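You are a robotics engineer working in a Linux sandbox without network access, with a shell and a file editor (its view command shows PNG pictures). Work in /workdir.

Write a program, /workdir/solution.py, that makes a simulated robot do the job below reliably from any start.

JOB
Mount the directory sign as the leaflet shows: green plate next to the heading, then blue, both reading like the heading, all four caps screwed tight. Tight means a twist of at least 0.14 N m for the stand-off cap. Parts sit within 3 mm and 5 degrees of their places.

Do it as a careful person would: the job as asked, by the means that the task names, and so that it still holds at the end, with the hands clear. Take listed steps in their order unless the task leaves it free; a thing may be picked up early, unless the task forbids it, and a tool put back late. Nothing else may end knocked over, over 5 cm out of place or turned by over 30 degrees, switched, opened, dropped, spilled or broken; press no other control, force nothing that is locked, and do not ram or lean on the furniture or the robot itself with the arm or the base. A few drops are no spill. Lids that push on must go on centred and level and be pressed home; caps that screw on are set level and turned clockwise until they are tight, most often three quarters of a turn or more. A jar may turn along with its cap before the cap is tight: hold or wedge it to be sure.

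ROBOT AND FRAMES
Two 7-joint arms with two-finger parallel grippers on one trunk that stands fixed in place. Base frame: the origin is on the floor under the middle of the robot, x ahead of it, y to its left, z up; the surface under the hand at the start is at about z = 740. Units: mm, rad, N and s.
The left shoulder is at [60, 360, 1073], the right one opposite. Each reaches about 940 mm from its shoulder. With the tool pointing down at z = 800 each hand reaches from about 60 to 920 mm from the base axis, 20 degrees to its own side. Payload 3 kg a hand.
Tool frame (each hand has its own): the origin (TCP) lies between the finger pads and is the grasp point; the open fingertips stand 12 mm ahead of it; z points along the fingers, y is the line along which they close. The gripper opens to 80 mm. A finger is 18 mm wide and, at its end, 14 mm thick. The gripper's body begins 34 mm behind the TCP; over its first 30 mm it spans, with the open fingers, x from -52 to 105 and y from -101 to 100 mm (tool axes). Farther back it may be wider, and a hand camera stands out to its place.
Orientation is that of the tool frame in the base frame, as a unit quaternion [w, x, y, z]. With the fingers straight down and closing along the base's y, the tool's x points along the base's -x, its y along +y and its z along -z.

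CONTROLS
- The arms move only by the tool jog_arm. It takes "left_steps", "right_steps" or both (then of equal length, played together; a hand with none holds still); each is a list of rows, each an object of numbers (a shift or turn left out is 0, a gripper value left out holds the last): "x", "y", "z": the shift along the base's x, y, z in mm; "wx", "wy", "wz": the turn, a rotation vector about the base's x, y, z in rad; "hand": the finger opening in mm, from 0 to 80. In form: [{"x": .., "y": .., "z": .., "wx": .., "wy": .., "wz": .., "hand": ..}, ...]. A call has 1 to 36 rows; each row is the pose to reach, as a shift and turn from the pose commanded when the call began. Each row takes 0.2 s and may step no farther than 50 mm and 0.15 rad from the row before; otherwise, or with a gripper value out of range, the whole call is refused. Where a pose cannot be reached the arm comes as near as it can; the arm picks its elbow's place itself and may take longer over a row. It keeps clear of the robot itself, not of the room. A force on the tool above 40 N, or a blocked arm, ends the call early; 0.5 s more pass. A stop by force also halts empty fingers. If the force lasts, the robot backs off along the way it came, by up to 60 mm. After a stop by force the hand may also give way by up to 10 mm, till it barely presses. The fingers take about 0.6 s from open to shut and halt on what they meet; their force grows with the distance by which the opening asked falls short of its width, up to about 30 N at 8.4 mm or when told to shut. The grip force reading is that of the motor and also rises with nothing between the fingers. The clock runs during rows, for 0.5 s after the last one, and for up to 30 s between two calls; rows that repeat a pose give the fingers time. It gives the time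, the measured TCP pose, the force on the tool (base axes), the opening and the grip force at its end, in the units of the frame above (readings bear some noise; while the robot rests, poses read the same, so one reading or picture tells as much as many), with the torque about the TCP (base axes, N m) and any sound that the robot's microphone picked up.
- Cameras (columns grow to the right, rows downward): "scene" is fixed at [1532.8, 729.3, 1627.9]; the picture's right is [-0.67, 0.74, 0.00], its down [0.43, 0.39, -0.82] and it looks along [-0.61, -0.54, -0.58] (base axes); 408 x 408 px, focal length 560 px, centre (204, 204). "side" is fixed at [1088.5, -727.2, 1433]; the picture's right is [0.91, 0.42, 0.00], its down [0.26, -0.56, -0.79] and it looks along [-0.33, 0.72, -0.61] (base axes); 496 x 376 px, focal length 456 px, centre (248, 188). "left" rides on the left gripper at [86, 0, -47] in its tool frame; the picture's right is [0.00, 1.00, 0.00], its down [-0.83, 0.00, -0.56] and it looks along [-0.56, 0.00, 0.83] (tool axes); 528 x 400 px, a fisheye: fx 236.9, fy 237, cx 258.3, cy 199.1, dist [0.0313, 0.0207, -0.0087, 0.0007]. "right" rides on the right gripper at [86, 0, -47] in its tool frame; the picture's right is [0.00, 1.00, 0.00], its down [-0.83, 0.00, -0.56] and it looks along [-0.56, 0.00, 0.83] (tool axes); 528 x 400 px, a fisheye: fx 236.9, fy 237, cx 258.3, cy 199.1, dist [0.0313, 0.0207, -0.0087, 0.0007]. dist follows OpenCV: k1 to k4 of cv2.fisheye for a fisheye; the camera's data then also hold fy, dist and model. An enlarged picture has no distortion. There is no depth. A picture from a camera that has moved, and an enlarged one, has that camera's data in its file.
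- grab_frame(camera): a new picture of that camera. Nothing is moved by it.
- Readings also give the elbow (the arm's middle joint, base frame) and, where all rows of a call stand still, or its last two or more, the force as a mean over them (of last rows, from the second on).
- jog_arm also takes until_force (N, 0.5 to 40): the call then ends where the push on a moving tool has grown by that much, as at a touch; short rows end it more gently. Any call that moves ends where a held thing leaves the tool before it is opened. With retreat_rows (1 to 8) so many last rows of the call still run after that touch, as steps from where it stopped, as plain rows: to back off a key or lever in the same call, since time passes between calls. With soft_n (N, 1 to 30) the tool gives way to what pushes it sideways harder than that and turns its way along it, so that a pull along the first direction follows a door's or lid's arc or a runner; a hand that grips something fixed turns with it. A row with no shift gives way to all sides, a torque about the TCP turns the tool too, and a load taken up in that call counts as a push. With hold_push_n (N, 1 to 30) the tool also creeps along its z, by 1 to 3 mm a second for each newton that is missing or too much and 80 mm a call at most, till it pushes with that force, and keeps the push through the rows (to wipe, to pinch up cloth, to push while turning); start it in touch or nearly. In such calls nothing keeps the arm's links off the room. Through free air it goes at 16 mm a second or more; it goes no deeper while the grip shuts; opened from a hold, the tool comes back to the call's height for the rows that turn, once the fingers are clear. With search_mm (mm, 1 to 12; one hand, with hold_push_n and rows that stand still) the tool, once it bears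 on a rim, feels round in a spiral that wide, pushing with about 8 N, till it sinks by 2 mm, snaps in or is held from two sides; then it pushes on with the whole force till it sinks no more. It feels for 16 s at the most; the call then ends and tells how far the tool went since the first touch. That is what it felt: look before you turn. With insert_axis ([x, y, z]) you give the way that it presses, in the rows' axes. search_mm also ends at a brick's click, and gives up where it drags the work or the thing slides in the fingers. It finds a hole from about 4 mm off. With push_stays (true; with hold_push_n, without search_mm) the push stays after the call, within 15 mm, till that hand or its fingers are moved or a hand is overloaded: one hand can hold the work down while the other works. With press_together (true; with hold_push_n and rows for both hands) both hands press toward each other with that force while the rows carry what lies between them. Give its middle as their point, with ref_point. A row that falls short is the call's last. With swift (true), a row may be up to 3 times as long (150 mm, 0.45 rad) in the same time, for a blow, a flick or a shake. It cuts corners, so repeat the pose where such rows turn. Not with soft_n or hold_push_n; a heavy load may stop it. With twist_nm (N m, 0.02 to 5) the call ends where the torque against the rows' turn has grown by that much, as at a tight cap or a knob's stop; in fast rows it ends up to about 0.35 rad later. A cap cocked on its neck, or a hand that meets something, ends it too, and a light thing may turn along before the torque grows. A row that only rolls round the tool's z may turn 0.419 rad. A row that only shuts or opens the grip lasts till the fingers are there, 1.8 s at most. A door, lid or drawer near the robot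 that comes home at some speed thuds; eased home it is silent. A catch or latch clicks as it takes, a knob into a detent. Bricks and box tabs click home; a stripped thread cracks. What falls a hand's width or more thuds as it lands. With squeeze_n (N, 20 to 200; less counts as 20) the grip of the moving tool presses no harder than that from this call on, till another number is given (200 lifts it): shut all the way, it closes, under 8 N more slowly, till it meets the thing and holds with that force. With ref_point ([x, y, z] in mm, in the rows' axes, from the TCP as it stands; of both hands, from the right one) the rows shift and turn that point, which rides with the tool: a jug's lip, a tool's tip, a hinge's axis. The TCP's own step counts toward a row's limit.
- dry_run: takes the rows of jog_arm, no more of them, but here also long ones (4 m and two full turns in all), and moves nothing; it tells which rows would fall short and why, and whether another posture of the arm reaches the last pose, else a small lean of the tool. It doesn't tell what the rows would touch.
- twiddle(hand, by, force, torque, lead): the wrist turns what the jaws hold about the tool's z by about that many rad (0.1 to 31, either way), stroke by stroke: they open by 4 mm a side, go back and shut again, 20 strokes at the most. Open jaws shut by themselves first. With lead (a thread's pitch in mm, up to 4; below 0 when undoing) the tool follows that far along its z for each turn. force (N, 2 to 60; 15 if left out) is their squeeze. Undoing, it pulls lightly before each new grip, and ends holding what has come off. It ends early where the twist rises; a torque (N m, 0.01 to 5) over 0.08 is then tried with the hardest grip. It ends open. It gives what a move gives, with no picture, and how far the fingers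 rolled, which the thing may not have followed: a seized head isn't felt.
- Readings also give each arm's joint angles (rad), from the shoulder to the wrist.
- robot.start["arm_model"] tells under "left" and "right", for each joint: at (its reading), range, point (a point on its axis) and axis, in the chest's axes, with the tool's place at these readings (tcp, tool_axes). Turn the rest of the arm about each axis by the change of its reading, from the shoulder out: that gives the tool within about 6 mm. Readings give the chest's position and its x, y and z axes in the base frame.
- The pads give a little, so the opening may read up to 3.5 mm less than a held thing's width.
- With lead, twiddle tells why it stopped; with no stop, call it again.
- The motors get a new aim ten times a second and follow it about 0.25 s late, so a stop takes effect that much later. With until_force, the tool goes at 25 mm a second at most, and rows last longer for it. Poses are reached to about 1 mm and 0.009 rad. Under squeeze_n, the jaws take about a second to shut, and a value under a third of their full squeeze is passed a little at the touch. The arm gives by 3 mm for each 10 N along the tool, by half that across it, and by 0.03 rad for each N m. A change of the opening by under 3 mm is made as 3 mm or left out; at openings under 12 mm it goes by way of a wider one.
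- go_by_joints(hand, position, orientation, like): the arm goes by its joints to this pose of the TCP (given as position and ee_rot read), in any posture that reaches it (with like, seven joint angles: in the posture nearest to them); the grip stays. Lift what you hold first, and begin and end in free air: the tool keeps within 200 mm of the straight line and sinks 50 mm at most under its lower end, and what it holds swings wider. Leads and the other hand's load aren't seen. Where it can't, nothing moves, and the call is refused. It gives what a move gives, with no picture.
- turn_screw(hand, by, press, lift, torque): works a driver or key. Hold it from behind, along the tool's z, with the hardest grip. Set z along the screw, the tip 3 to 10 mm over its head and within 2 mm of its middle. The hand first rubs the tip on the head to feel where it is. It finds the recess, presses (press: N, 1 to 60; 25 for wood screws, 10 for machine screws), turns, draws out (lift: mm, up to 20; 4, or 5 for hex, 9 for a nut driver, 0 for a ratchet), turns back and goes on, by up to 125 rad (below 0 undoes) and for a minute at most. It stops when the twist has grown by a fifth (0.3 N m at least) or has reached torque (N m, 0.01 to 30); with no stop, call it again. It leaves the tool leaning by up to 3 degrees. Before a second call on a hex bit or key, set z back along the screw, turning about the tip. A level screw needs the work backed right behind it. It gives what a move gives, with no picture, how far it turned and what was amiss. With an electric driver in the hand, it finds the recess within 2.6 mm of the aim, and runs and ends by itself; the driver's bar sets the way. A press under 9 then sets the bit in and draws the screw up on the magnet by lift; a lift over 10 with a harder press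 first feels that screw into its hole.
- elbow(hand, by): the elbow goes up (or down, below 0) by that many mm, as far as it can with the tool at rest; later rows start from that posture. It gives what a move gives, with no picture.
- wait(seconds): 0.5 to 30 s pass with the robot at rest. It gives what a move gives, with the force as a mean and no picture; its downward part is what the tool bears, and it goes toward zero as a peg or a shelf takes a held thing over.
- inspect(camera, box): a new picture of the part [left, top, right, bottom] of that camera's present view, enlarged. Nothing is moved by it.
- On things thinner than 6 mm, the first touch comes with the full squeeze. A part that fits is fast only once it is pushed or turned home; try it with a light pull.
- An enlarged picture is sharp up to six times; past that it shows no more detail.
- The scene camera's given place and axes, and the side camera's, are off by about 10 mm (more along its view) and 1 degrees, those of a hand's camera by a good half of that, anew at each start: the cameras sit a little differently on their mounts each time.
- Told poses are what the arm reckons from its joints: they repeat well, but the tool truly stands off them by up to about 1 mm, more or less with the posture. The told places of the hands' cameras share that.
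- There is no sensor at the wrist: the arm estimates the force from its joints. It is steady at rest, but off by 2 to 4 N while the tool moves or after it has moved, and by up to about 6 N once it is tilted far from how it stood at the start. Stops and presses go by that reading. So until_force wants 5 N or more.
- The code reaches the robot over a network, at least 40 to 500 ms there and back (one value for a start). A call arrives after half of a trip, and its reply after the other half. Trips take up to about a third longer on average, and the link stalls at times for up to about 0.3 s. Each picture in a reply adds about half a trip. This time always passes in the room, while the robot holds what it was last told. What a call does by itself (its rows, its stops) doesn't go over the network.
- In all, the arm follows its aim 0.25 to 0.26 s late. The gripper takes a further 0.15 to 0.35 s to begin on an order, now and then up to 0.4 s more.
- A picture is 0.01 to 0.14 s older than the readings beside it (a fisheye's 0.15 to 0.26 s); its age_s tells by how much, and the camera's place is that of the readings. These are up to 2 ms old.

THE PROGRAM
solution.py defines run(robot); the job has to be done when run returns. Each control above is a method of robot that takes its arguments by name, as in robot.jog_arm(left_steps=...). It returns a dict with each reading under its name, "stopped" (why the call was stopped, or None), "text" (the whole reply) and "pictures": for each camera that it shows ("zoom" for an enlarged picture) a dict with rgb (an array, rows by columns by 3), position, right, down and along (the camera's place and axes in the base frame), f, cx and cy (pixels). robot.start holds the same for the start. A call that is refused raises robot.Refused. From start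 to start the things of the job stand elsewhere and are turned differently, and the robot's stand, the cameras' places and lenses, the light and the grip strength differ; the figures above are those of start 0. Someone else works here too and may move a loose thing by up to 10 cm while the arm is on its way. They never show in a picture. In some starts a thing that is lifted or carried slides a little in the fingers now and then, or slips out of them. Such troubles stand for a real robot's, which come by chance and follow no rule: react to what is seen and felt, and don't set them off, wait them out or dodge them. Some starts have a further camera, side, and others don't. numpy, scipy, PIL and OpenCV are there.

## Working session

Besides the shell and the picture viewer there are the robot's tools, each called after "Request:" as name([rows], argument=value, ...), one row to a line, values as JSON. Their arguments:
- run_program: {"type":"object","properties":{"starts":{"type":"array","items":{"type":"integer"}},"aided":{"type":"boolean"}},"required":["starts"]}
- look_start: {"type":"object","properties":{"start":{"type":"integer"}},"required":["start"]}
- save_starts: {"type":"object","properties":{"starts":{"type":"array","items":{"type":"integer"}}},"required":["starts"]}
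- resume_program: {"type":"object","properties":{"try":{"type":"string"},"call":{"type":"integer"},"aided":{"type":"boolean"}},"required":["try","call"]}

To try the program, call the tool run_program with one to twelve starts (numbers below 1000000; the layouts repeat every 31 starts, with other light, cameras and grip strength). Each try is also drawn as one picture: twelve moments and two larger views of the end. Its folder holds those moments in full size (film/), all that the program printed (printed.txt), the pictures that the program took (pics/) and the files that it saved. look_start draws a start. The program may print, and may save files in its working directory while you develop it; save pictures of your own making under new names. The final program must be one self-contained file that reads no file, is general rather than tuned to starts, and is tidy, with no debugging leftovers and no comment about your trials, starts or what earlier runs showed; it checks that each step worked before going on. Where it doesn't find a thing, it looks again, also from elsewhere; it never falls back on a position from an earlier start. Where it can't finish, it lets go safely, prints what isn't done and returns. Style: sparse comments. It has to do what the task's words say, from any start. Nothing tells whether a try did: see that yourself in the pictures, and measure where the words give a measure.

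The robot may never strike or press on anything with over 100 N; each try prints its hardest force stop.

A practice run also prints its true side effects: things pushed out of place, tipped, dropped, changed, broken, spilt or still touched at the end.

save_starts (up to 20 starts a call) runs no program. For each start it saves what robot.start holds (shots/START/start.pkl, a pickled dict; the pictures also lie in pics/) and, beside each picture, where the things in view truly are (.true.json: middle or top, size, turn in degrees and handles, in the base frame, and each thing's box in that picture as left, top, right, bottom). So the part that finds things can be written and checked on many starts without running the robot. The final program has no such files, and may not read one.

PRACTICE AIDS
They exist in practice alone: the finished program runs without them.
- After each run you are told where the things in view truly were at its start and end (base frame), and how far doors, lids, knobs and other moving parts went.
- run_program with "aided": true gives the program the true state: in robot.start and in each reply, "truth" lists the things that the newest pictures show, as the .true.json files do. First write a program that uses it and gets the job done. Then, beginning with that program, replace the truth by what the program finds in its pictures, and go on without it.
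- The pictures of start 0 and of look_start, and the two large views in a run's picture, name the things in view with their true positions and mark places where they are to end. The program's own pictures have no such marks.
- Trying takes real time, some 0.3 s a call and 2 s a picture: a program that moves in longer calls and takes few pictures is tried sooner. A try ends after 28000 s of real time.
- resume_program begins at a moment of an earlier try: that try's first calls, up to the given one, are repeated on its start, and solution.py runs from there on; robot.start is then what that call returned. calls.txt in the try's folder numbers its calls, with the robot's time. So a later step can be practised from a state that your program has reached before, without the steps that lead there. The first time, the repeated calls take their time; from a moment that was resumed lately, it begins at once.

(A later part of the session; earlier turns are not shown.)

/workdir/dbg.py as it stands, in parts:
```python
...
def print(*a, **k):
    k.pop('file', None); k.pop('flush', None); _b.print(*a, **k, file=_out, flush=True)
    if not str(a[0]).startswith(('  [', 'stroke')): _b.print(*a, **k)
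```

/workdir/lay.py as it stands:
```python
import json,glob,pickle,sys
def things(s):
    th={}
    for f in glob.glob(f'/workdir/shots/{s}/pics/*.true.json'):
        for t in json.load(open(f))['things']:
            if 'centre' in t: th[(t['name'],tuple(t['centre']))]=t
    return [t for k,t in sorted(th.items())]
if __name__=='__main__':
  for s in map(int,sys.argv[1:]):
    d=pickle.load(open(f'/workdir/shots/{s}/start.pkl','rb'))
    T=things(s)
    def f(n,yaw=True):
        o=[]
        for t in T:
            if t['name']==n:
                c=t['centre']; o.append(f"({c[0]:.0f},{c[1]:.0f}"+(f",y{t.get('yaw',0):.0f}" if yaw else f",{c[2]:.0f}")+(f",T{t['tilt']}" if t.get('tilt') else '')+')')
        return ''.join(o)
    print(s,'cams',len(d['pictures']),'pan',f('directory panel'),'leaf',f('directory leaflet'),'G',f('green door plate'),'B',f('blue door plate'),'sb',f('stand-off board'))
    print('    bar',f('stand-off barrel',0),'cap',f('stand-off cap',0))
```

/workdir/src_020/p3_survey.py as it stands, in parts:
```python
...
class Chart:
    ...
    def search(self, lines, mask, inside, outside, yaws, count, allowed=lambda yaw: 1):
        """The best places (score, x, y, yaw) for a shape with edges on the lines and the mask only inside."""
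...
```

```bash
cd /workdir && cat src/p8_job.py
```

```text
# ---------------------------------------------------------------- the job

TRIES = 9
PITCH = 1.0
CAP_SET = STUD_TOP - 4
SURVEY_STOPS = [(480, 200), (610, 200), (740, 200)]
NUDGES = [(0, 0), (1.2, 0), (-1.2, 0), (0, 0), (0, 1.1), (0, -1.1), (2.3, 0), (-2.3, 0)]


class Job:
    def __init__(self, robot):
        self.world = World()
        link = Link(robot)
        self.arms = [Arm(link, self.world, name) for name in ("left", "right")]
        self.active = self.arms[0]
        self.surveys, self.overview = 0, []
        self.places, self.way_back = [], None

    def move(self, arm, pose, opening=None):
        for other in self.arms:
            if other is not arm:
                other.park()
        self.active = arm
        arm.travel(pose, opening)

    def by_nearness(self, point):
        return sorted(self.arms, key=lambda arm: apart(point, arm.shoulder) - 120 * (arm is self.active))

    def go_and_see(self, point, height, arms=None, along=0 * X):
        """Brings a camera to see a point from about that height of the hand, if possible along a direction."""
        arm = self.active
        if (arm in (arms or self.arms) and not along.any() and arm.has_in_view(arm.pose, point)
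                and point[2] + 25 < arm.pose[0][2]
                and np.linalg.norm(arm.camera(arm.pose).eye - point) < 1.3 * (height + 50 - point[2]) + 20):
            return arm
        for extra, arm in product((0, 60, 150), arms or self.by_nearness(point)):
            found = [(cost - 60 * abs(unit(arm.camera(pose).eye - point) @ along), pose)
                     for cost, pose in lookouts(arm, point, height + extra)]
            if found:
                self.move(arm, min(found, key=lambda option: option[0])[1])
                return arm
        raise Unreachable("no camera can be brought to look there")

    # Finding

    def survey(self):
        """Looks the table over, from other standpoints each time, and finds the large things."""
        world, overview = self.world, {}
        aside = 35 * level(2.4 * self.surveys) * (self.surveys > 0)
        self.surveys += 1
        for arm in sorted(self.arms, key=lambda arm: arm is not self.active):
            overview[arm] = []
            for x, y in SURVEY_STOPS:
                self.move(arm, (np.array([x, arm.side * y, HIGH]) + aside, tool_axes(0)), 80)
                overview[arm].append(arm.frame())
        views = self.overview = sum(overview.values(), [])
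        world.panel = find_panel(views, world.panel)
        world.leaflet = find_leaflet(views, world.panel)
        if not all(arm.calibrated for arm in self.arms):
            for arm in reversed(overview):
                self.calibrate(arm, overview[arm])
            world.leaflet, world.leaflet_margin = find_leaflet(views, world.panel), 6
        world.boards = find_boards(views)

    def calibrate(self, arm, overview):
        world, near = self.world, []
        options = [(lookouts(arm, world.stud(index), STUD_TOP + 40), index) for index in range(4)]
        found, index = max(options, key=lambda o: len(o[0]) - 0.03 * apart(world.stud(o[1]), arm.shoulder))
        if not found:
            raise Miss(f"the {arm.name} camera cannot be brought near the panel")
        for _, pose in found[len(found) // 6], found[len(found) // 2], found[-1 - len(found) // 6]:
            self.move(arm, pose)
            near += [arm.frame(), arm.zoom(world.stud(index, STUD_TOP - 15), 35)]
        arm.mount, world.panel = fit_mount(overview, near, world.panel)
        arm.calibrated = True
        for view in overview:
            view.correct(arm.mount)

    def find_plates(self):
        world, views = self.world, self.overview
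        world.plates = {name: turn_to_read(views, find_plate(views, name), name)
                        for name in PLATE_ROW if name not in world.mounted}
        if world.boards and world.plates and world.rack is None:
            world.rack = min(world.boards, key=lambda board: apart(board[0], world.plates["blue"][0]))

    def find_parts(self):
        """Keeps the barrels and caps that are still in their places and looks for the others."""
        world = self.world
        for view in self.overview:
            view.blockers = [world.leaflet_face()] + [((centre, np.eye(3)), np.array([radius, radius, height / 2]))
                                                      for centre, radius, height in world.posts()]
        blobs = find_blobs(self.overview, world.floor, world.likelihood)
        world.parts = [part for part in world.parts if any(apart(part.centre, spot) < 12 for spot in blobs)]
        wanted = 8 - sum(map(len, world.filled.values()))
        del blobs[wanted + 14:]
        while blobs and len(world.parts) < wanted:
            likely = range(min(wanted - len(world.parts), len(blobs)))
            spot = blobs.pop(min(likely, key=lambda i: apart(blobs[i], self.active.pose[0])))
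            if all(apart(spot, part.centre) > 14 for part in world.parts):
                with suppress(Unreachable):
                    self.identify(spot, (BARREL, CAP))

    def identify(self, spot, kinds):
        world = self.world
        part = find_part(self.go_and_see(spot, 885 + 45 * (self.surveys % 2)).zoom(spot, 28), spot, kinds, world.floor)
        if part and abs(part.axis[2]) < 0.7:
            # From the side, a cap's ends look alike, and so do a barrel and a mere strip.
            view = self.go_and_see(part.centre, 830, along=part.axis).zoom(part.centre, 24)
            part = find_part(view, part.centre, kinds, world.floor)
        taken = [other.centre for other in world.parts] + [world.stud(index) for index in range(4)]
        if part and all(apart(part.centre, place) > 9 for place in taken):
            world.parts.append(part)
        else:
            world.empty_spots.append(spot)

    def measure_panel(self, arm):
        """Measures the panel at both ends."""
        world, views = self.world, []
        for side in (-1, 1):
            ends = to_world(world.panel, [[side * STUD_SPAN, row, 15] for row in (RULE_ROW, PLATE_ROW["blue"])])
            views.append(self.go_and_see(ends.mean(0), 890, [arm]).zoom(ends, 25))
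            views[-1].blockers = [(world.plate_seat(name), PLATE_HALF - 0.2) for name in world.mounted]
        floors = [world.stud_floor(index) for index in range(4)]
        shifts = [best_shift(view, panel_outline(world.panel, floors, view.eye), 12)[0] for view in views]
        fits = [fit_flat(views, shifted(world.panel, shift), lambda frame, eye: panel_outline(frame, floors, eye), FINE)
                for shift in (0, *shifts, np.mean(shifts, 0))]
        panel, share = max(fits, key=lambda fit: fit[1])
        if share < 0.5:
            raise Miss("the panel is not where it was")
        world.panel = panel

    def sees_on_stud(self, kind, index):
        """Whether a barrel or cap sits level on that stud. This is noted, and the panel's place corrected by it."""
        world = self.world
        centre = world.stud(index, (PANEL_TOP if kind is BARREL else PLATE_TOP + 1.5) + kind.height / 2)
        view = self.go_and_see(centre, 830).zoom(centre, 20)
        if kind is BARREL:
            view.blockers = [((world.stud(index, STUD_TOP - 6), np.eye(3)), np.array([STUD_RADIUS, STUD_RADIUS, 6]))]
        part = best_part(view, [Part(kind, centre, Z)], 9, [2, 2, 2, 0.1, 0.1, 0.1])
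        if part is None or apart(part.centre, centre) > 8 or abs(part.centre[2] - centre[2]) > 4 or part.tilt > 0.15:
            world.filled[kind].discard(index)
            return False
        world.filled[kind].add(index)
        world.panel = shifted(world.panel, at_height(fit_part(view, part, [1, 1, 1, 0, 0, 0]).centre - centre, 0))
        return True

    def sees_mounted(self, name):
        seat = self.world.plate_seat(name)
        view = self.go_and_see(seat[0], 930, along=Z).zoom(to_world(seat, corners(PLATE_HALF)), 12)
        plate, share = fit_plate([view], seat, [2, 2, 3, 0.03, 0.03, 0.01], (10, 7, 5, 3, 2))
        ends = [[-STUD_SPAN, 0, 0], [STUD_SPAN, 0, 0]]
        return share > 0.55 and np.abs(to_world(plate, ends) - to_world(seat, ends)).max() < 3.5

    # Handling

    def close_on(self, grasp):
        arm = grasp.arm
        arm.glide(backed_off(grasp.pose, 24))
        if arm.lower(grasp.pose) > 2.5 and arm.lower(grasp.pose) > 2.5:
            arm.give_up(grasp.pose, "met something on its way down")
        arm.grip(grasp.width, grasp.give)
        if np.any(grasp.slide):
            arm.glide(shifted(arm.aim, grasp.slide), pace=4)

    def pick(self, grasp, part):
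        """Takes a part, unless from close by it is seen to stand otherwise than the grasp was made for."""
        arm, world = grasp.arm, self.world
        self.move(arm, backed_off(grasp.pose, 45), grasp.opening)
        seen = find_part(arm.zoom(part.centre, 24), part.centre, [part.kind], world.floor)
        world.parts.remove(part)
        if seen is None:
            raise Miss(f"the {part.kind.name} is not where it was")
        spin = swing(part.axis, seen.axis * (np.sign(seen.axis @ part.axis) if part.kind is BARREL else 1))
        if np.linalg.norm(spin) > 0.15 or np.linalg.norm(seen.centre - part.centre) > 5:
            world.parts.append(seen)
            return False
        grasp.pose = seen.centre + turn(spin) @ (grasp.pose[0] - part.centre), turn(spin) @ grasp.pose[1]
        self.close_on(grasp)
        arm.load = seen.seen_from(shifted(arm.pose, -grasp.slide))
        arm.rise(30)
        return True

    def look_in_hand(self, arm, *also):
        expected = arm.load.placed(arm.pose)
        view = arm.zoom([expected.centre, *also], 18)
        arm.load = find_held(view, expected).seen_from(arm.pose)
        return view

    def set_down(self, arm, takers):
        near = arm.pose[0]
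        for _ in range(3):
            pose = set_down_pose(arm, arm.load, takers, near)
            if pose is None:
                raise Miss(f"there is no free spot for the {arm.load.kind.name}")
            self.move(arm, backed_off(pose, 35))
            before, near = arm.load, pose[0]
            with suppress(Miss):
                self.look_in_hand(arm)
            if np.linalg.norm(arm.load.centre - before.centre) < 2 and abs(arm.load.axis @ before.axis) > 0.99:
                break
        arm.lower(shifted(pose, -3.5 * Z))
        part = arm.load.placed(arm.pose)
        arm.release(arm.width + PLAY)
        arm.glide(backed_off(arm.pose, 45))
        self.identify(part.centre, [part.kind])

    def shift_part(self, parts, takers):
        """Stands one of the parts more upright, where a taker can lift it along its axis; gives whether one could be."""
        options = []
        for arm, part in product(self.arms, parts):
            grasps = part_grasps(arm, part, PITCHES)[:60:1 if part.tilt > 0.8 else 6]
            if not grasps or grasps[0].cost > 30:
                grasps += makeshift_grasps(arm, part)[:6]
            for grasp in grasps:
                tilt, _ = landing(part.seen_from(grasp.pose))
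                way = min(apart(part.centre, taker.shoulder) for taker in takers)
                options.append((grasp.cost + 60 * tilt + 0.02 * way, grasp, part))
        for _, grasp, part in sorted(options, key=lambda option: option[0])[:6]:
            if set_down_pose(grasp.arm, part.seen_from(grasp.pose), takers, part.centre) is not None:
                if self.pick(grasp, part):
                    self.set_down(grasp.arm, takers)
                return True
        return False

    def clear_panel(self, margin):
        """Moves loose parts off the panel and off the table round it."""
        world = self.world
        for part in list(world.parts):
            if world.floor(part.centre) != BOARD_TOP and within(world.panel, part.centre, PANEL_HALF + margin):
                self.shift_part([part], self.arms)

    def pull_panel(self, crowded=()):
        world = self.world
        grasp, index, shift = plan_drag(self.arms, self.places, crowded)
        arm, tip = grasp.arm, world.stud(index)
        self.move(arm, backed_off(grasp.pose, 40), grasp.opening)
        grasp.pose = shifted(grasp.pose, find_stud(arm.zoom(tip - 12 * Z, 22), tip, world.stud_floor(index)) - tip)
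        self.close_on(grasp)
        arm.glide(shifted(arm.pose, shift), pace=8)
        arm.release(grasp.opening)
        arm.rise(40)
        self.survey()

    def draw_panel_near(self):
        """Slides the panel by a stud until the next place of work is within reach."""
        for _ in range(8):
            if not within_reach(self.arms, self.places[0]):
                self.clear_panel(75)
            if within_reach(self.arms, self.places[0]):
                return
            self.pull_panel()
        raise Miss("the panel is out of reach")

    def make_room(self, parts):
        """Moves away what hems the parts in, be it another part or the panel."""
        world = self.world
        neighbours = [other for other in world.parts
                      if other not in parts and any(apart(other.centre, part.centre) < 45 for part in parts)]
        crowded = [part for part in parts
                   if world.floor(part.centre) < PANEL_TOP and within(world.panel, part.centre, PANEL_HALF + 30)]
        if not self.shift_part(neighbours, self.arms) and crowded:
            self.pull_panel(crowded)

    def fetch(self, kind, index):
        """Takes a part along its axis, with an arm that can work at the stud."""
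        world = self.world
        takers = stud_workers(self.arms, index)
        for count in range(8):
            parts = [part for part in world.parts if part.kind is kind]
            options = [(grasp, part) for arm, part in product(takers, parts) if part.tilt < 0.6
                       for grasp in part_grasps(arm, part, [0])[:1] if grasp.cost < 18 + 8 * count]
            if options:
                grasp, part = min(options, key=lambda o: o[0].cost + 10 * (o[0].arm is not self.active)
                                  + 0.01 * apart(o[1].centre, world.stud(index)))
                if self.pick(grasp, part):
                    return grasp.arm
            elif not self.shift_part(parts, takers):
                self.make_room(parts)
                world.parts = [part for part in world.parts if part not in parts]
                raise Miss(f"no {kind.name} is found that can be taken")
        raise Miss(f"no {kind.name} could be stood upright")

    def lower_into_place(self, arm, pose_for, look, depth):
        """Lowers the load over something of that depth; if it bears on top, looks again and tries beside it."""
        for nudge in NUDGES:
            for _ in range(3):
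                self.move(arm, pose_for(depth + 19))
                look()
                if mismatch(arm.pose, pose_for(depth + 19)) < 5:
                    break
            aside = arm.pose[1][:, :2] @ nudge * [1, 1, 0]
            arm.glide(shifted(pose_for(depth + 5), aside))
            arm.lower(shifted(pose_for(-2), aside))
            if arm.pose[0][2] - pose_for(0)[0][2] < 0.3 * depth:
                return
        raise Miss("what is held does not go down")

    def slip_over_stud(self, arm, index, yaws, seat):
        """Sets the held part on a stud, with its foot at the height seat and the hand at one of the yaws."""
        world, now = self.world, arm.coordinates(arm.pose)[5]
        upright = tool_axes(min(yaws, key=lambda yaw: abs(yaw - now)))

        def pose_for(height):
            axes = turn(swing(upright @ arm.load.axis, Z)) @ upright
            return world.stud(index, seat + height) - axes @ arm.load.foot, axes

        def look():
            tip = world.stud(index)
            view = self.look_in_hand(arm, tip - 10 * Z)
            world.panel = shifted(world.panel, find_stud(view, tip, world.stud_floor(index)) - tip)

        if world.mounted:
            # A cap is carried along its plate, so that it cannot fall into the gaps beside it.
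            end = np.sign(to_local(world.panel, arm.pose[0])[0]) * STUD_SPAN - STUDS[index][0]
            over_end = shifted(pose_for(STUD_TOP - seat + 19), end * world.panel[1][:, 0])
            if arm.cost(over_end, arm.opening, world.obstacles()) < 8:
                with suppress(Unreachable):
                    self.move(arm, over_end)
        self.lower_into_place(arm, pose_for, look, STUD_TOP - seat)

    def lay_plate(self, arm, seat):
        def pose_for(height):
            return compose(shifted(seat, height * Z), relative(arm.load[1], (0 * Z, np.eye(3))))

        def look():
            name, held = arm.load
            plate = measure_plate(arm.frame(), compose(arm.pose, held), [4, 1, 2, 0.02, 0.1, 0.02], (20, 14, 9, 6, 4, 3))
            arm.load = name, relative(arm.pose, plate)

        self.lower_into_place(arm, pose_for, look, STUD_TOP - BARREL_TOP)
        arm.release(arm.width + 8)
        arm.rise(50)

    # The steps of the leaflet

    def mount_barrel(self, index):
        self.draw_panel_near()
        arm = self.fetch(BARREL, index)
        self.slip_over_stud(arm, index, turning_range(arm, index)[2:-2], PANEL_TOP + 2)
        arm.release(arm.width + PLAY)
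        arm.rise(50)

    def mount_plate(self, name):
        self.clear_panel(0)
        self.draw_panel_near()
        world, grasp = self.world, plate_grasp(self.arms, name)
        arm = grasp.arm
        self.measure_panel(arm)
        self.move(arm, backed_off(grasp.pose, 80), grasp.opening)
        plate = measure_plate(arm.frame(), world.plates[name], [4, 4, 2, 0.05, 0.02, 0.03], (12, 8, 5, 3, 2))
        grasp.pose = compose(plate, relative(world.plates[name], grasp.pose))
        self.close_on(grasp)
        del world.plates[name]
        self.way_back, arm.load = plate, (name, relative(arm.pose, plate))
        arm.rise(45)
        self.lay_plate(arm, world.plate_seat(name))

    def mount_cap(self, index):
        self.draw_panel_near()
        if index not in self.world.filled[CAP]:
            arm = self.fetch(CAP, index)
            self.slip_over_stud(arm, index, turning_range(arm, index)[5:], CAP_SET)
            centre, arm.load = arm.load.placed(arm.pose).centre, None
            hold = relative((centre, np.eye(3)), arm.pose)
            arm.follow([compose((centre, turn(-angle * Z)), hold) for angle in np.linspace(0.125, 1.25, 10)])
            arm.release(arm.width + PLAY)
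            arm.rise(25)
        self.tighten(index)

    def tighten(self, index):
        """Screws a cap down stroke by stroke, until the hardest grip slips on it."""
        world = self.world
        ranges = {arm: turning_range(arm, index) for arm in self.arms}
        arm = max(ranges, key=lambda arm: len(ranges[arm]) + 6 * (arm is self.active and len(ranges[arm]) > 5))
        yaws, turned, stops = ranges[arm], 1.0, 0
        if len(yaws) < 6:
            raise Miss("the cap is out of reach")
        self.move(arm, (world.stud(index, CAP_SET + GRIP_HEIGHT + 25), tool_axes(yaws[-1])), 2 * CAP.radius + PLAY)
        if not self.sees_on_stud(CAP, index):
            raise Miss("the cap is not on its stud")
        for _ in range(40):
            foot = max(CAP_SET - PITCH * turned / (2 * np.pi), PLATE_TOP)
            start = world.stud(index, foot + GRIP_HEIGHT), tool_axes(yaws[-1])
            if arm.pose[0][2] > start[0][2] + 5:
                arm.lower(start)
            arm.glide(start)
            arm.grip(2 * CAP.radius)
            # The twist reading is rough: early stops only hint that the cap may be home.
            if stops >= 2 or turned > 23:
                stops = 0
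                if arm.slips_round():
                    world.tight.add(index)
            else:
                sweep = yaws[-1] - yaws[0]
                stroke = arm.roll(sweep, PITCH * sweep / (2 * np.pi) * (foot > PLATE_TOP), twist_nm=0.25)
                turned, stops = turned + stroke, (stops + 1) * (stroke < 1)
            arm.release(2 * CAP.radius + PLAY)
            if index in world.tight:
                return arm.rise(25)
            arm.roll(arm.coordinates(arm.pose)[5] - yaws[-1])
        raise Miss("the cap does not get tight")

    # Trying and trying again

    def let_go(self):
        """Puts down what is held, opens the fingers and lifts them clear."""
        arm = self.active
        if arm.load is not None:
            try:
                arm.rise(max(STUD_TOP + 35 - arm.pose[0][2], 5))
                if isinstance(arm.load, Part):
                    return self.set_down(arm, self.arms)
                return self.lay_plate(arm, self.way_back)
            except Miss as miss:
                print(f"Trouble in putting down: {miss}.")
        arm.release(min(arm.opening + 12, 80))
        arm.glide(backed_off(arm.pose, max(STUD_TOP + 45 - arm.pose[0][2], 5)))

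    def attempt(self, task, action, done):
        """Does a step and checks it. After a miss, everything is looked for anew."""
        for count in range(TRIES):
            try:
                if count:
                    self.let_go()
                if count or not self.surveys:
                    self.survey()
                    if count and done():
                        return
                    self.find_plates()
                    self.find_parts()
                action()
                if done():
                    return
                raise Miss("it is not seen to be done")
            except Miss as miss:
                print(f"Trouble in {task}: {miss}.")
        raise Stuck(task)

    def run(self):
        world = self.world
        self.attempt("finding the things", lambda: None, lambda: len(world.parts) > 2)
        # The nearest studs are capped last: till then the panel can be moved by them.
        order = sorted(range(4), key=lambda index: min(apart(world.stud(index), arm.shoulder) for arm in self.arms))
        self.places = [*order, *PLATE_ROW, *order[::-1]]
        for index in order:
            self.attempt("mounting a barrel", lambda: self.mount_barrel(index), lambda: self.sees_on_stud(BARREL, index))
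            del self.places[0]
        for name in PLATE_ROW:
            self.attempt(f"mounting the {name} plate", lambda: self.mount_plate(name), lambda: self.sees_mounted(name))
            world.plates.pop(name, None)
            world.mounted.append(name)
            del self.places[0]
        for index in order[::-1]:
            self.attempt("screwing on a cap", lambda: self.mount_cap(index),
                         lambda: self.sees_on_stud(CAP, index) and index in world.tight)
            del self.places[0]

    def unfinished(self):
        world = self.world
        counts = [(4 - len(world.filled[BARREL]), "barrels not mounted"), (4 - len(world.tight), "caps not tight")]
        return ([f"{count} {what}" for count, what in counts if count]
                + [f"the {name} plate not mounted" for name in PLATE_ROW if name not in world.mounted])


def run(robot):
    job = Job(robot)
    try:
        job.run()
    except Stuck as step:
        print(f"Gave up {step}.")
        with suppress(Miss):
            job.let_go()
    for arm in job.arms:
        with suppress(Miss):
            arm.park()
    print("Not done: " + ", ".join(job.unfinished()) + "." if job.unfinished() else "The sign is mounted.")
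```

```bash
cd /workdir && cat sim.py; cat dev.py; cat sub.py; cat mk; cat dbg.py
```

```text
"""Kinematic dry run of the job with ideal sight: finds dead ends of the planning."""
import t6,dev,sys,os,time,copy
from t6 import *
G=dev.__dict__
SLIP=float(os.environ.get('SLIP',0)); MOVE=os.environ.get('MOVE'); VERB=os.environ.get('V')
class V: blockers=[]; eye=0*Z
def simulate(s,seed):
    rs=np.random.RandomState(s+1000*seed); w,A=world_of(s); link=A[0].link; link.state=dict(link.state); ev=[]
    w.parts=[Part(p.kind,p.centre+rs.randn(3)*[1.5,1.5,0],p.axis) for p in w.parts]; w.leaflet=nudged(w.leaflet,rs.randn(6)*[1.5,1.5,0,0,0,.004]); w.panel=nudged(w.panel,rs.randn(6)*[1.5,1.5,0,0,0,.004])
    true=list(w.parts); plates=dict(w.plates); on={BARREL:set(),CAP:set()}; S=dict(drag=None,index=None,laid=set()); p00=w.panel
    J=Job.__new__(Job); J.world,J.arms,J.active,J.surveys,J.overview,J.places,J.way_back=w,A,A[0],0,[],[],None
    def setpose(a,pose):
        link.state[a.name+'_position']=pose[0].copy(); link.state[a.name+'_ee_rot']=np.roll(Rotation.from_matrix(pose[1]).as_quat(),1); link.state[a.name+'_elbow']=a.posture(pose)[3]; a.aim=pose
    def settle(p,scatter=0):
        for _ in range(200):
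            c=p.centre+rs.randn(3)*[scatter,scatter,0]; ring=np.array([13*level(t) for t in np.arange(8)*np.pi/4]); f=w.floor(c+ring); ob=w.obstacles()
            if not scatter or (np.ptp(f)==0 and ob.distances(at_height(c,f[0]+10)[None])[ob.weights==1].min()>12): break
            scatter+=1
        ax=p.axis*(np.sign(p.axis[2]) if p.kind is BARREL and abs(p.axis[2])>.1 else 1); t=np.arccos(np.clip(ax[2],-1,1))
        if scatter and rs.rand()<.3: ax=level(rs.rand()*6.28)
        else: ax=Z.copy() if t<np.arctan2(p.kind.radius,p.kind.height/2) else -Z if t>2.5 else unit(at_height(ax,0))
        q=Part(p.kind,c,ax); q.centre=at_height(c,w.floor(c)+q.half_height); true.append(q); return q
    def jog(a,steps,opening=None,**k):
        start=a.aim
        for st in steps[::max(len(steps)//4,1)]:
            if isinstance(a.load,Part) and rs.rand()<SLIP and 'until_force' not in k and opening is None:
                setpose(a,stepped(start,st)); q=settle(a.load.placed(a.pose),6); ev.append(f'drop{q.centre.round()}t{np.degrees(q.tilt):.0f}'); a.load=None; w.lost_at=a.pose[0]; raise Miss('slip')
        goal=stepped(start,steps[-1]); sp=a.posture(goal)[0]
        if sp>721: ev.append(f'SPAN{sp:.0f}')
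        setpose(a,goal)
        if opening is not None: link.state[a.name+'_opening']=opening
        return False
    Arm.jog=jog; Arm.zoom=lambda *a:V(); Arm.frame=lambda *a:V()
    def grip(a,width,give=0): a.width=width-1; link.state[a.name+'_opening']=a.width
    Arm.grip=grip; Arm.slips_round=lambda a:True
    def find_part(view,spot,kinds,floor):
        c=[p for p in true if apart(p.centre,spot)<14 and p.kind in kinds]; return Part(c[0].kind,c[0].centre,c[0].axis) if c else None
    G['find_part']=find_part; G['find_held']=lambda v,e:e; G['find_stud']=lambda v,tip,f:tip; G['measure_plate']=lambda v,p,*a:p
    def drag(arms,places,crowded):
        g,i,sh=PD(arms,places,crowded); S['drag']=i,sh; ev.append(f'<{g.arm.name[0]}{i} {sh[0]:.0f},{sh[1]:.0f}>'); return g,i,sh
    G['plan_drag']=drag
    def survey(j):
        aside=35*level(2.4*j.surveys)*(j.surveys>0); j.surveys+=1
        if S['drag']: i,sh=S['drag']; w.panel=nudged(dragged(w.panel,i,sh)[-1],rs.randn(6)*[1,1,0,0,0,.00015*np.linalg.norm(sh)]); S['drag']=None
        for a in sorted(A,key=lambda a:a is not j.active):
            for x,y in SURVEY_STOPS: j.move(a,(np.array([x,a.side*y,HIGH])+aside,tool_axes(0)),80)
    def find_parts(j):
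        w.parts=[p for p in w.parts if any(apart(p.centre,q.centre)<3 for q in true)]
        for q in list(true):
            if all(apart(p.centre,q.centre)>14 for p in w.parts):
                with suppress(Unreachable): j.identify(q.centre,(BARREL,CAP))
    def find_plates(j): w.plates={n:f for n,f in plates.items() if n not in w.mounted}
    Job.survey,Job.find_parts,Job.find_plates=survey,find_parts,find_plates
    def measure_panel(j,arm):
        for side in(-1,1): j.go_and_see(to_world(w.panel,[[side*STUD_SPAN,row,15] for row in(RULE_ROW,PLATE_ROW['blue'])]).mean(0),890,[arm])
    Job.measure_panel=measure_panel
    def sees(j,kind,i):
        j.go_and_see(w.stud(i,(PANEL_TOP if kind is BARREL else PLATE_TOP+1.5)+kind.height/2),830)
        if i in on[kind]: w.filled[kind].add(i)
        return i in on[kind]
    Job.sees_on_stud=sees
    def sees_mounted(j,n): j.go_and_see(w.plate_seat(n)[0],930,along=Z); return n in S['laid']
    Job.sees_mounted=sees_mounted
    def close_on(j,g):
        CO(j,g); true[:]=[p for p in true if np.linalg.norm(p.centre-g.pose[0])>14 or g.width<10 or g.width>40]
    Job.close_on=close_on
    def release(a,opening):
        if isinstance(a.load,Part):
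            p=a.load.placed(a.pose); i=[i for i in range(4) if apart(p.centre,w.stud(i))<3]
            if i: on[p.kind].add(i[0]); ev.append(f'{p.kind.name[0]}{i[0]}{a.name[0]}')
            else: q=settle(p); ev.append(f'set{a.name[0]}{q.centre.round().astype(int)}'+(f't{np.degrees(q.tilt):.0f}' if q.tilt>.1 else ''))
        elif a.load is not None: S['laid'].add(a.load[0]); ev.append(a.load[0]+a.name[0])
        a.load=None; link.state[a.name+'_opening']=opening
    Arm.release=release
    def tighten(j,i): on[CAP].add(i); TI(j,i)
    Job.tighten=tighten
    if MOVE:
        q=true.pop(rs.randint(8)); w.parts.remove(q); q=settle(q,50); ev.append(f'moved{q.centre.round()}')
    if os.environ.get('HEM'):
        for kind in BARREL,CAP:
            q=[p for p in true if p.kind is kind][0]; true.remove(q)
            for _ in range(300):
                near=to_local(w.panel,q.centre); i=int(np.argmax(np.abs(near[:2])-PANEL_HALF)); loc=np.r_[rs.uniform(-1,1,2)*PANEL_HALF,0]
                ax=Z.copy() if rs.rand()<.5 else level(rs.rand()*6.28); al=abs(ax@w.panel[1][:,i])
                loc[i]=np.sign(near[i])*(PANEL_HALF[i]+kind.height/2*al+kind.radius*np.sqrt(1-al*al)+rs.rand()); p=Part(kind,to_world(w.panel,loc),ax); p.centre[2]=TABLE+p.half_height
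                if w.obstacles('panel').distances(at_height(p.centre,744)[None]).min()>13: break
            true.append(p); w.parts.append(p); ev.append(f'hem{p.centre.round()}t{np.degrees(p.tilt):.0f}')
    w.parts=[]; bad=[]; G['print']=lambda *a:(ev.append('!'+a[0][11:][-42:]) if 'slip' not in a[0] else 0)
    t0=time.time()
    try: J.run(); ok='ok'
    except Stuck as e: ok='STUCK'
    ev=[e for e,_ in groupby(ev)]
    odd=ok!='ok' or any(e[0] in '!S' for e in ev)
    print(s,seed,ok,f'{time.time()-t0:.0f}s','turn %.0f'%np.degrees(step_between(p00,w.panel)[5]),'sets',sum(e[:3]=='set' for e in ev),'drags',sum(e[0]=='<' for e in ev),' '.join(ev) if odd or VERB else '',flush=True)
    del G['print']; return w,A,true
PD,CO,TI=plan_drag,Job.close_on,Job.tighten
if __name__=='__main__':
    for seed in map(int,os.environ.get('SEEDS','0').split()):
        for s in map(int,sys.argv[1:]): simulate(s,seed)
import glob,pickle,numpy as np,cv2
from PIL import Image
np.set_printoptions(precision=2,suppress=True,linewidth=170)
exec(compile(''.join(open(f).read() for f in sorted(glob.glob('/workdir/src/p*.py'))),'sol','exec'))
from lay import things
def toolof(r,h):
    q=r[h+'_ee_rot']; return np.array(r[h+'_position']),Rotation.from_quat([*q[1:],q[0]]).as_matrix()
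def startviews(s):
    d=pickle.load(open(f'/workdir/shots/{s}/start.pkl','rb'))
    return [View(d['pictures'][h],toolof(d,h),80,np.zeros(6)) for h in('left','right')]
def logview(l,mount=np.zeros(6)): return View(l['pic'],toolof(l['read'],l['hand']),l['read'][l['hand']+'_opening'],mount)
def draw(v,o,col=(0,255,0),im=None):
    im=v.smooth.astype('uint8') if im is None else im; o=o[(o[:,6]>0)&v.sees(o[:,:3])]
    for q in v.pixels(o[:,:3]): cv2.circle(im,(int(round(q[0])),int(round(q[1]))),1,col,-1)
    return im
def sheet(ims,n,w=None,out='/workdir/v/a.png',labels=None):
    H=max(i.shape[0] for i in ims); W=max(i.shape[1] for i in ims); o=[]
    for k,i in enumerate(ims):
        b=np.zeros((H,W,3),'uint8'); b[:i.shape[0],:i.shape[1]]=i if i.ndim==3 else i[...,None]
        if w: b=cv2.resize(b,(w,int(w*H/W)),interpolation=3)
        if labels: cv2.putText(b,str(labels[k]),(3,14),0,.45,(255,0,255))
        o.append(b)
    while len(o)%n: o.append(o[0]*0)
    Image.fromarray(np.vstack([np.hstack(o[i:i+n]) for i in range(0,len(o),n)])).save(out)
import re,ast
def truth_of(s):
    T=things(s%31)+things(s%31+31) if s%31<9 else things(s%31)
    o={}
    for t in T: o[(t['name'],tuple(t['centre']))]=t
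    return list(o.values())
def runlog(s): return pickle.load(open(sorted(glob.glob(f'/workdir/runs/011_start{s}/log.pkl'))[-1],'rb'))
class Log:
    def __init__(s,name):
        s.dir=sorted(glob.glob(f'/workdir/runs/{name}*'))[-1]; d=pickle.load(open(s.dir+'/log.pkl','rb')); s.V,s.C,s.R=d['views'],d['calls'],d.get('raw')
    def view(s,i,mount=None):
        l=s.V[i]; return View(l['pic'],l['tool'],l['opening'],l['mount'] if mount is None else mount)
    def un(s,o):
        if isinstance(o,tuple) and len(o) and isinstance(o[0],str):
            if o[0]=='view': return s.view(o[1],o[2])
            if o[0]=='part': return Part(BARREL if o[1]=='barrel' else CAP,o[2],o[3])
            if o[0]=='kind': return BARREL if o[1]=='barrel' else CAP
        if isinstance(o,(list,tuple)): return type(o)(s.un(i) for i in o)
        return o
    def args(s,k): return s.un(s.C[k]['a'])
    def res(s,k): return s.un(s.C[k].get('r'))
    def find(s,f): return [k for k,c in enumerate(s.C) if c['f']==f]
def sub(p,a,b):
    import glob
    p=glob.glob(f'/workdir/src/{p}*.py')[0] if len(p)==2 else p
    s=open(p).read(); assert s.count(a)==1,(p,a,s.count(a)); open(p,'w').write(s.replace(a,b))
def cut(p,a,b,new):
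    import glob
    p=glob.glob(f'/workdir/src/{p}*.py')[0] if len(p)==2 else p
    s=open(p).read(); assert s.count(a)==1,(p,a,s.count(a)); i=s.index(a); j=s.index(b,i+1) if b else len(s)
    open(p,'w').write(s[:i]+new+s[j:])
#!/bin/sh
# mk: final build; mk d: with logging
cat src/p*.py > solution.py
[ "$1" = d ] && cat dbg.py >> solution.py
[ -n "$2" ] && cat $2 >> solution.py
python3 -m py_compile solution.py && wc -l solution.py


# ================= DEV ONLY =================
import pickle as _pk, traceback as _tb, time as _time
np.set_printoptions(precision=2, suppress=True, linewidth=200)
_RAW = []
_LOG, _CALLS, _S = [], [], dict(n=0, truth=None, link=None, cpu=0)
def _plain(o):
    if isinstance(o, View): return ('view', o._id, o._mount.copy())
    if isinstance(o, Part): return ('part', o.kind.name, o.centre.copy(), o.axis.copy())
    if isinstance(o, Kind): return ('kind', o.name)
    if isinstance(o, (list, tuple)): return type(o)(_plain(i) for i in o)
    if isinstance(o, dict): return {k: _plain(v) for k, v in o.items()}
    if callable(o) or isinstance(o, (Arm, Grasp)): return None
    return o
def _p(*a): print(f"  [{_S['n']} t{_S['link'].state['t']:.0f}]", *a, flush=True)
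_c0 = Link.call
def _call(self, control, **k):
    _S['link'] = self
    r = _c0(self, control, **k); _S['n'] += 1
    if r.get('truth'): _S['truth'] = r['truth']
    _RAW.append((control, k, {a: b for a, b in r.items() if a not in ('pictures', 'truth', 'arm_model')}))
    if r.get('stopped') and 'until_force' not in k and 'twist_nm' not in k: _p('STOP', r['stopped'][:100])
    extra = {a: b for a, b in r.items() if not a.startswith(('left', 'right', 'chest', 'stopped')) and a not in ('t', 'text', 'stopped', 'truth', 'pictures', 'arm_model') and b}
    if extra: _p('EXTRA', extra)
    if 'heard' in r.get('text', '') or 'sound' in r.get('text', ''): _p('SOUND', r['text'][-300:])
    return r
Link.call = _call
_v0, _corr = View.__init__, Camera.correct
def _correct(self, mount): self._mount = np.array(mount); _corr(self, mount)
Camera.correct = _correct
def _vinit(self, picture, tool, opening, mount):
    _v0(self, picture, tool, opening, mount); self._id = len(_LOG)
    _LOG.append(dict(pic=picture, tool=tool, opening=opening, mount=np.array(mount), truth=_S['truth'], call=_S['n']))
View.__init__ = _vinit
def _near(name, c):
    T = [t for t in _S['truth'] or [] if name in t['name'] and 'centre' in t]
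    if not T: return ''
    t = min(T, key=lambda t: np.linalg.norm(np.array(t['centre']) - c))
    return f"err {c - t['centre']} tilt {t.get('tilt')} yaw {t.get('yaw')}"
def _show(name, a, r):
    if isinstance(r, Part):
        return f"{r.kind.name} {r.centre} tilt {np.degrees(r.tilt):.1f} m {match(a[0], part_outline(r, a[0].eye)):.2f} {_near(r.kind.name, r.centre)}"
    if name == 'find_stud': return f"{r} shift {r - a[1]} m {match(a[0], stud_outline(r, a[2], a[0].eye)):.2f}"
    if name == 'fit_mount': return f"mount {r[0] * [1, 1, 1, 57.3, 57.3, 57.3]} panel {r[1][0]} {np.degrees(heading(r[1][1][:, 0])):.2f}"
    if isinstance(r, tuple) and len(r) == 2 and np.shape(r[1]) == (3, 3):
        return f"{r[0]} yaw {np.degrees(heading(r[1][:, 0])):.2f} tilt {np.degrees(np.arccos(min(r[1][2, 2], 1))):.1f} " + _near({'measure_plate': 'door plate', 'find_plate': 'door plate', 'find_panel': 'panel'}.get(name, '--'), r[0])
    if name == 'find_blobs': return str([tuple(int(v) for v in b[:2]) for b in r])
    if name == 'find_boards': return str([b[0][:2].round() for b in r])
    return str(r)
def _wrap(name):
    f = globals()[name]
    def g(*a, **k):
        rec = dict(f=name, a=_plain(a), call=_S['n']); _CALLS.append(rec); t0 = _time.process_time()
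        ids = [v._id for v in (a[0] if isinstance(a[0], list) else [a[0]])]
        try: r = f(*a, **k)
        except Miss as m: _p(f'#{len(_CALLS) - 1}', name, ids, 'MISS', m); raise
        rec['r'] = _plain(r); _p(f'#{len(_CALLS) - 1}', name, ids, _show(name, a, r), f'({_time.process_time() - t0:.1f}s)')
        return r
    globals()[name] = g
for _n in ('find_panel', 'find_leaflet', 'find_boards', 'find_plate', 'turn_to_read', 'find_blobs', 'find_part', 'find_held', 'find_stud', 'measure_plate', 'fit_mount'): _wrap(_n)
def _trace(cls, name, show=lambda self, a, r: r):
    f = getattr(cls, name)
    def g(self, *a, **k):
        r = f(self, *a, **k); _p(name, show(self, a, r)); return r
    setattr(cls, name, g)
def _st(arm): return f"{arm.name} {arm.pose[0]} yaw {arm.coordinates(arm.pose)[5]:.2f} F {arm.reading('ft_force')} op {arm.opening} g {arm.reading('grip_force')}"
_trace(Arm, 'lower', lambda s, a, r: f"short {r:.1f} {_st(s)}")
_trace(Arm, 'slips_round', lambda s, a, r: f"{r} {[x[2].get(s.name + '_opening') for x in _RAW[-14:]]} g {_S.get('g')} {_near('cap', s.pose[0])} {_near('panel', s.world.panel[0])}")
def _rollshow(s, a, r): return f"{a[0]:.2f} -> {r:.2f} {_near('cap', s.pose[0])}"
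_r0 = Arm.roll
def _roll(self, *a, **k):
    r = _r0(self, *a, **k)
    if k: _S['g'] = self.reading('grip_force'); _p('stroke', _rollshow(self, a, r))
    return r
Arm.roll = _roll
_trace(Arm, 'grip', lambda s, a, r: _st(s))
_trace(Job, 'measure_panel', lambda s, a, r: f"{s.world.panel[0]} {np.degrees(heading(s.world.panel[1][:, 0])):.2f} {_near('panel', s.world.panel[0])}")
_trace(Job, 'sees_on_stud', lambda s, a, r: f"{a[0].name} {a[1]} {r} panel {s.world.panel[0]}")
_trace(Job, 'sees_mounted')
_pd = plan_drag
def plan_drag(arms, places, crowded):
    g, i, sh = _pd(arms, places, crowded); w = arms[0].world; c, e = flat(w.panel[0]), flat(w.panel[1][:, 0]); n = round(np.linalg.norm(sh) / 10)
    for _ in range(n): c, e = trail(c, e, flat(STUDS[i]), flat(sh) / n)
    _p('DRAG', places, g.arm.name, i, sh, 'tilt', np.arccos(min(-g.pose[1][2, 2], 1)).round(2), 'expect', np.round(c, 1), np.degrees(np.angle(e)).round(1))
    return g, i, sh
_run = run
def run(robot):
    try: _run(robot)
    except Exception: _tb.print_exc(file=__import__('sys').stdout)
    finally: _pk.dump(dict(views=_LOG, calls=_CALLS, raw=_RAW), open('log.pkl', 'wb'))
import builtins as _b
_out = open('trace.txt', 'w')
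def print(*a, **k):
    k.pop('file', None); k.pop('flush', None); _b.print(*a, **k, file=_out, flush=True)
    if not str(a[0]).startswith(('  [', 'stroke')): _b.print(*a, **k)
```

```bash
cd /workdir && cp -r src src_022 && ls runs | sed 's/_start.*//' | uniq -c | tail -14 | tr '\n' ' '; echo; cat > t46.py <<'E'
import re,glob,numpy as np
rows=[]
for f in sorted(glob.glob('runs/0[12][0-9]_start*/trace.txt')):
    if int(f[5:8])<16: continue
    for l in open(f):
        m=re.search(r'find_part \[(\d+)\] (\w+) \[(.*?)\] tilt (\S+) m (\S+) err \[(.*?)\]',l)
        if m: rows.append((float(m[5]),f[5:18],m[1],m[2],np.array(m[3].split(),float).round(),m[4],np.linalg.norm(np.array(m[6].split(),float)).round(1)))
rows.sort(key=lambda r:r[0]); print(len(rows))
for r in rows[:45]: print(*r)
print('large err'); 
for r in rows:
    if r[-1]>4 and r[0]>=rows[45][0]: print(*r)
E
python3 t46.py | head -90; cat t43.py; cat t45.py
```

```text
      1 009       1 010       8 011       1 012       2 013       1 014       4 015       4 016       1 017       4 018       6 019       4 020       4 021       8 022 
929
0.37 018_start25/t 135 cap [614. -34. 764.] 0.0 302.7
0.42 018_start28/t 26 cap [479. 383. 751.] 90.0 203.8
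0.42 022_start80/t 81 cap [726. -23. 791.] 166.4 8.8
0.44 022_start80/t 80 cap [714. -34. 793.] 23.2 25.2
0.55 018_start25/t 18 cap [659. 189. 751.] 90.0 109.4
0.55 018_start25/t 56 barrel [661. 242. 758.] 13.9 3.5
0.56 018_start28/t 39 barrel [478. 378. 750.] 90.0 2.1
0.62 021_start12/t 124 cap [634. -18. 751.] 90.0 0.3
0.62 021_start15/t 74 barrel [655.  57. 750.] 0.0 0.1
0.63 018_start28/t 115 barrel [786.  86. 767.] 0.0 2.2
0.63 021_start12/t 61 barrel [574. -87. 767.] 0.0 0.5
0.63 021_start12/t 106 cap [668. -23. 747.] 0.0 1.3
0.64 018_start25/t 19 barrel [656. 190. 750.] 90.0 3.6
0.64 022_start80/t 148 cap [589. 489. 789.] 0.0 8.0
0.64 022_start80/t 202 cap [586. 488. 789.] 0.0 7.2
0.65 022_start80/t 149 cap [588. 489. 789.] 0.0 7.4
0.66 018_start28/t 111 barrel [788.  87. 767.] 0.0 1.2
0.66 020_start29/t 44 barrel [621. 138. 750.] 90.0 1.1
0.66 021_start15/t 71 barrel [ 676. -187.  767.] 0.0 0.6
0.67 021_start14/t 37 barrel [567. -48. 750.] 0.0 1.5
0.67 021_start15/t 24 barrel [476. 272. 750.] 90.0 1.6
0.67 021_start15/t 47 barrel [434. 344. 750.] 90.0 1.9
0.68 018_start28/t 18 barrel [730. 235. 750.] 90.0 7.5
0.68 019_start21/t 40 barrel [ 548. -136.  750.] 90.0 1.0
0.68 020_start16/t 49 barrel [709. -13. 767.] 0.0 1.7
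0.68 021_start15/t 46 barrel [434. 344. 750.] 90.0 2.4
0.68 022_start80/t 201 cap [586. 491. 789.] 0.0 6.3
0.69 017_start2/tr 19 barrel [641. 228. 756.] 0.0 1.2
0.69 022_start75/t 44 barrel [645.  86. 756.] 0.0 2.0
0.69 022_start80/t 101 barrel [ 673. -585.  750.] 90.0 860.4
0.69 022_start80/t 179 cap [586. 492. 789.] 0.0 6.3
0.69 022_start80/t 180 cap [585. 491. 789.] 0.0 6.3
0.69 022_start80/t 200 cap [596. 494. 789.] 0.0 13.1
0.7 016_start0/tr 18 barrel [632. 139. 750.] 90.0 0.7
0.7 016_start2/tr 19 barrel [641. 227. 756.] 0.0 1.4
0.7 019_start5/tr 19 barrel [534. 243. 756.] 0.0 0.7
0.7 021_start12/t 114 cap [634. -18. 751.] 90.0 0.5
0.7 022_start75/t 40 barrel [756. 245. 756.] 0.0 1.9
0.7 022_start80/t 178 cap [596. 494. 789.] 0.0 12.9
0.71 016_start3/tr 23 barrel [ 655. -239.  756.] 0.0 1.1
0.71 016_start3/tr 41 barrel [ 609. -301.  756.] 0.0 0.7
0.71 018_start25/t 127 barrel [791. 111. 767.] 0.0 1.9
0.71 018_start9/tr 20 cap [720. 239. 753.] 0.0 3.1
0.71 021_start15/t 76 barrel [619. 140. 756.] 0.0 0.4
0.71 022_start80/t 192 cap [586. 493. 789.] 0.0 6.3
large err
0.82 019_start13/t 173 cap [903.  95. 753.] 0.0 4.8
0.83 016_start2/tr 37 barrel [586. 172. 750.] 15.9 7.0
0.83 019_start13/t 23 cap [903.  95. 753.] 0.0 4.2
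0.83 019_start13/t 160 cap [857. 165. 753.] 0.0 4.5
0.84 019_start13/t 104 cap [857. 165. 753.] 0.0 4.6
0.84 019_start13/t 115 cap [857. 165. 753.] 0.0 4.8
0.84 019_start13/t 126 cap [857. 165. 753.] 0.0 4.5
0.84 019_start13/t 137 cap [857. 165. 753.] 0.0 4.6
0.84 019_start13/t 171 cap [857. 165. 753.] 0.0 4.7
0.85 019_start13/t 149 cap [857. 165. 753.] 0.0 4.8
0.85 022_start80/t 160 cap [555. 272. 793.] 25.0 7.5
0.86 019_start13/t 94 cap [903.  96. 753.] 0.0 5.1
0.86 019_start13/t 127 cap [903.  96. 753.] 0.0 5.1
0.87 019_start13/t 105 cap [903.  95. 753.] 0.0 4.9
0.87 019_start13/t 150 cap [903.  95. 753.] 0.0 4.8
0.88 019_start13/t 116 cap [903.  96. 753.] 0.0 4.9
0.88 022_start80/t 191 cap [590. 494. 789.] 0.0 7.9
0.89 019_start13/t 139 cap [903.  95. 753.] 0.0 4.5
0.89 019_start13/t 161 cap [903.  95. 753.] 0.0 4.7
0.89 022_start89/t 18 cap [772. 102. 751.] 23.6 4.5
0.9 019_start22/t 20 barrel [773. 424. 759.] 24.9 5.0
0.94 022_start80/t 147 cap [587. 494. 789.] 0.0 6.6
from dev import *
L=Log('022_start75'); V=[L.view(i) for i in range(6)]
ch=Chart(V,PANEL_TOP-3)
col=np.dstack([ch.mean(lambda c:c[...,i]) for i in range(3)])
m=ch.mean(lambda c:is_panel(c)|is_plate(c,'green')|is_plate(c,'blue'))
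print(ch.rectangles(PANEL_HALF,m,3))
f=lambda a:np.clip(a,0,255).astype('uint8')[::-1,::-1]
for p in (778,-110),(755,-520),(754,185),(950,0):
    i=np.rint((np.array(p)-CHART[0,0,:2])/CELL).astype(int); c=np.median(col[i[0]-8:i[0]+8,i[1]-3:i[1]+3].reshape(-1,3),0); print(p,c,np.round(tints(c),2))
sheet([f(col*110),f(255*m),f(255*ch.mean(is_board)),L.V[4]['pic']['rgb']],2,w=700)
from t6 import *
w,A=world_of(20); w.filled[BARREL]={0,1,2,3}; w.mounted=list(PLATE_ROW); w.plates={}; w.filled[CAP]={0,2,3}
a=A[0]; print(a.shoulder)
for r in (860,870,875,880,885,890,895):
  o=[]
  for ang in (-.3,-.26,-.2,-.13,0):
    p=Part(CAP,at_height(a.shoulder+r*level(ang),747),Z); w.parts=[p]; gs=part_grasps(a,p,PITCHES); o.append((len(gs),round(gs[0].cost) if gs else None))
  print(r,o)
p=Part(CAP,np.array([921.5,183,747]),Z); w.parts=[p]; ob=w.obstacles(p); yaw=heading(p.centre-a.shoulder); print(np.degrees(yaw))
for y in (yaw,yaw+np.pi):
  for pitch in (.6,.7,.77,.85,.95,-.6,-.7,-.77,-.85):
    ax=tool_axes(y); pose=p.centre+(8.3+2.2*abs(pitch)**.5)*Z-3.5*np.sin(pitch)*ax[:,0],ax@turn(pitch*Y); sp,sl,links,_=a.posture(pose); H=placed_spheres(pose,hand_spheres(32))
    if sp<740: print(round(y,2),pitch,pose[0]-p.centre,f'{sp:.0f},{sl:.2f},{ob.room(H[:64]):.0f},{ob.room(H[64:]):.0f},{ob.room(links):.0f}',a.cost(pose,32,ob))
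```

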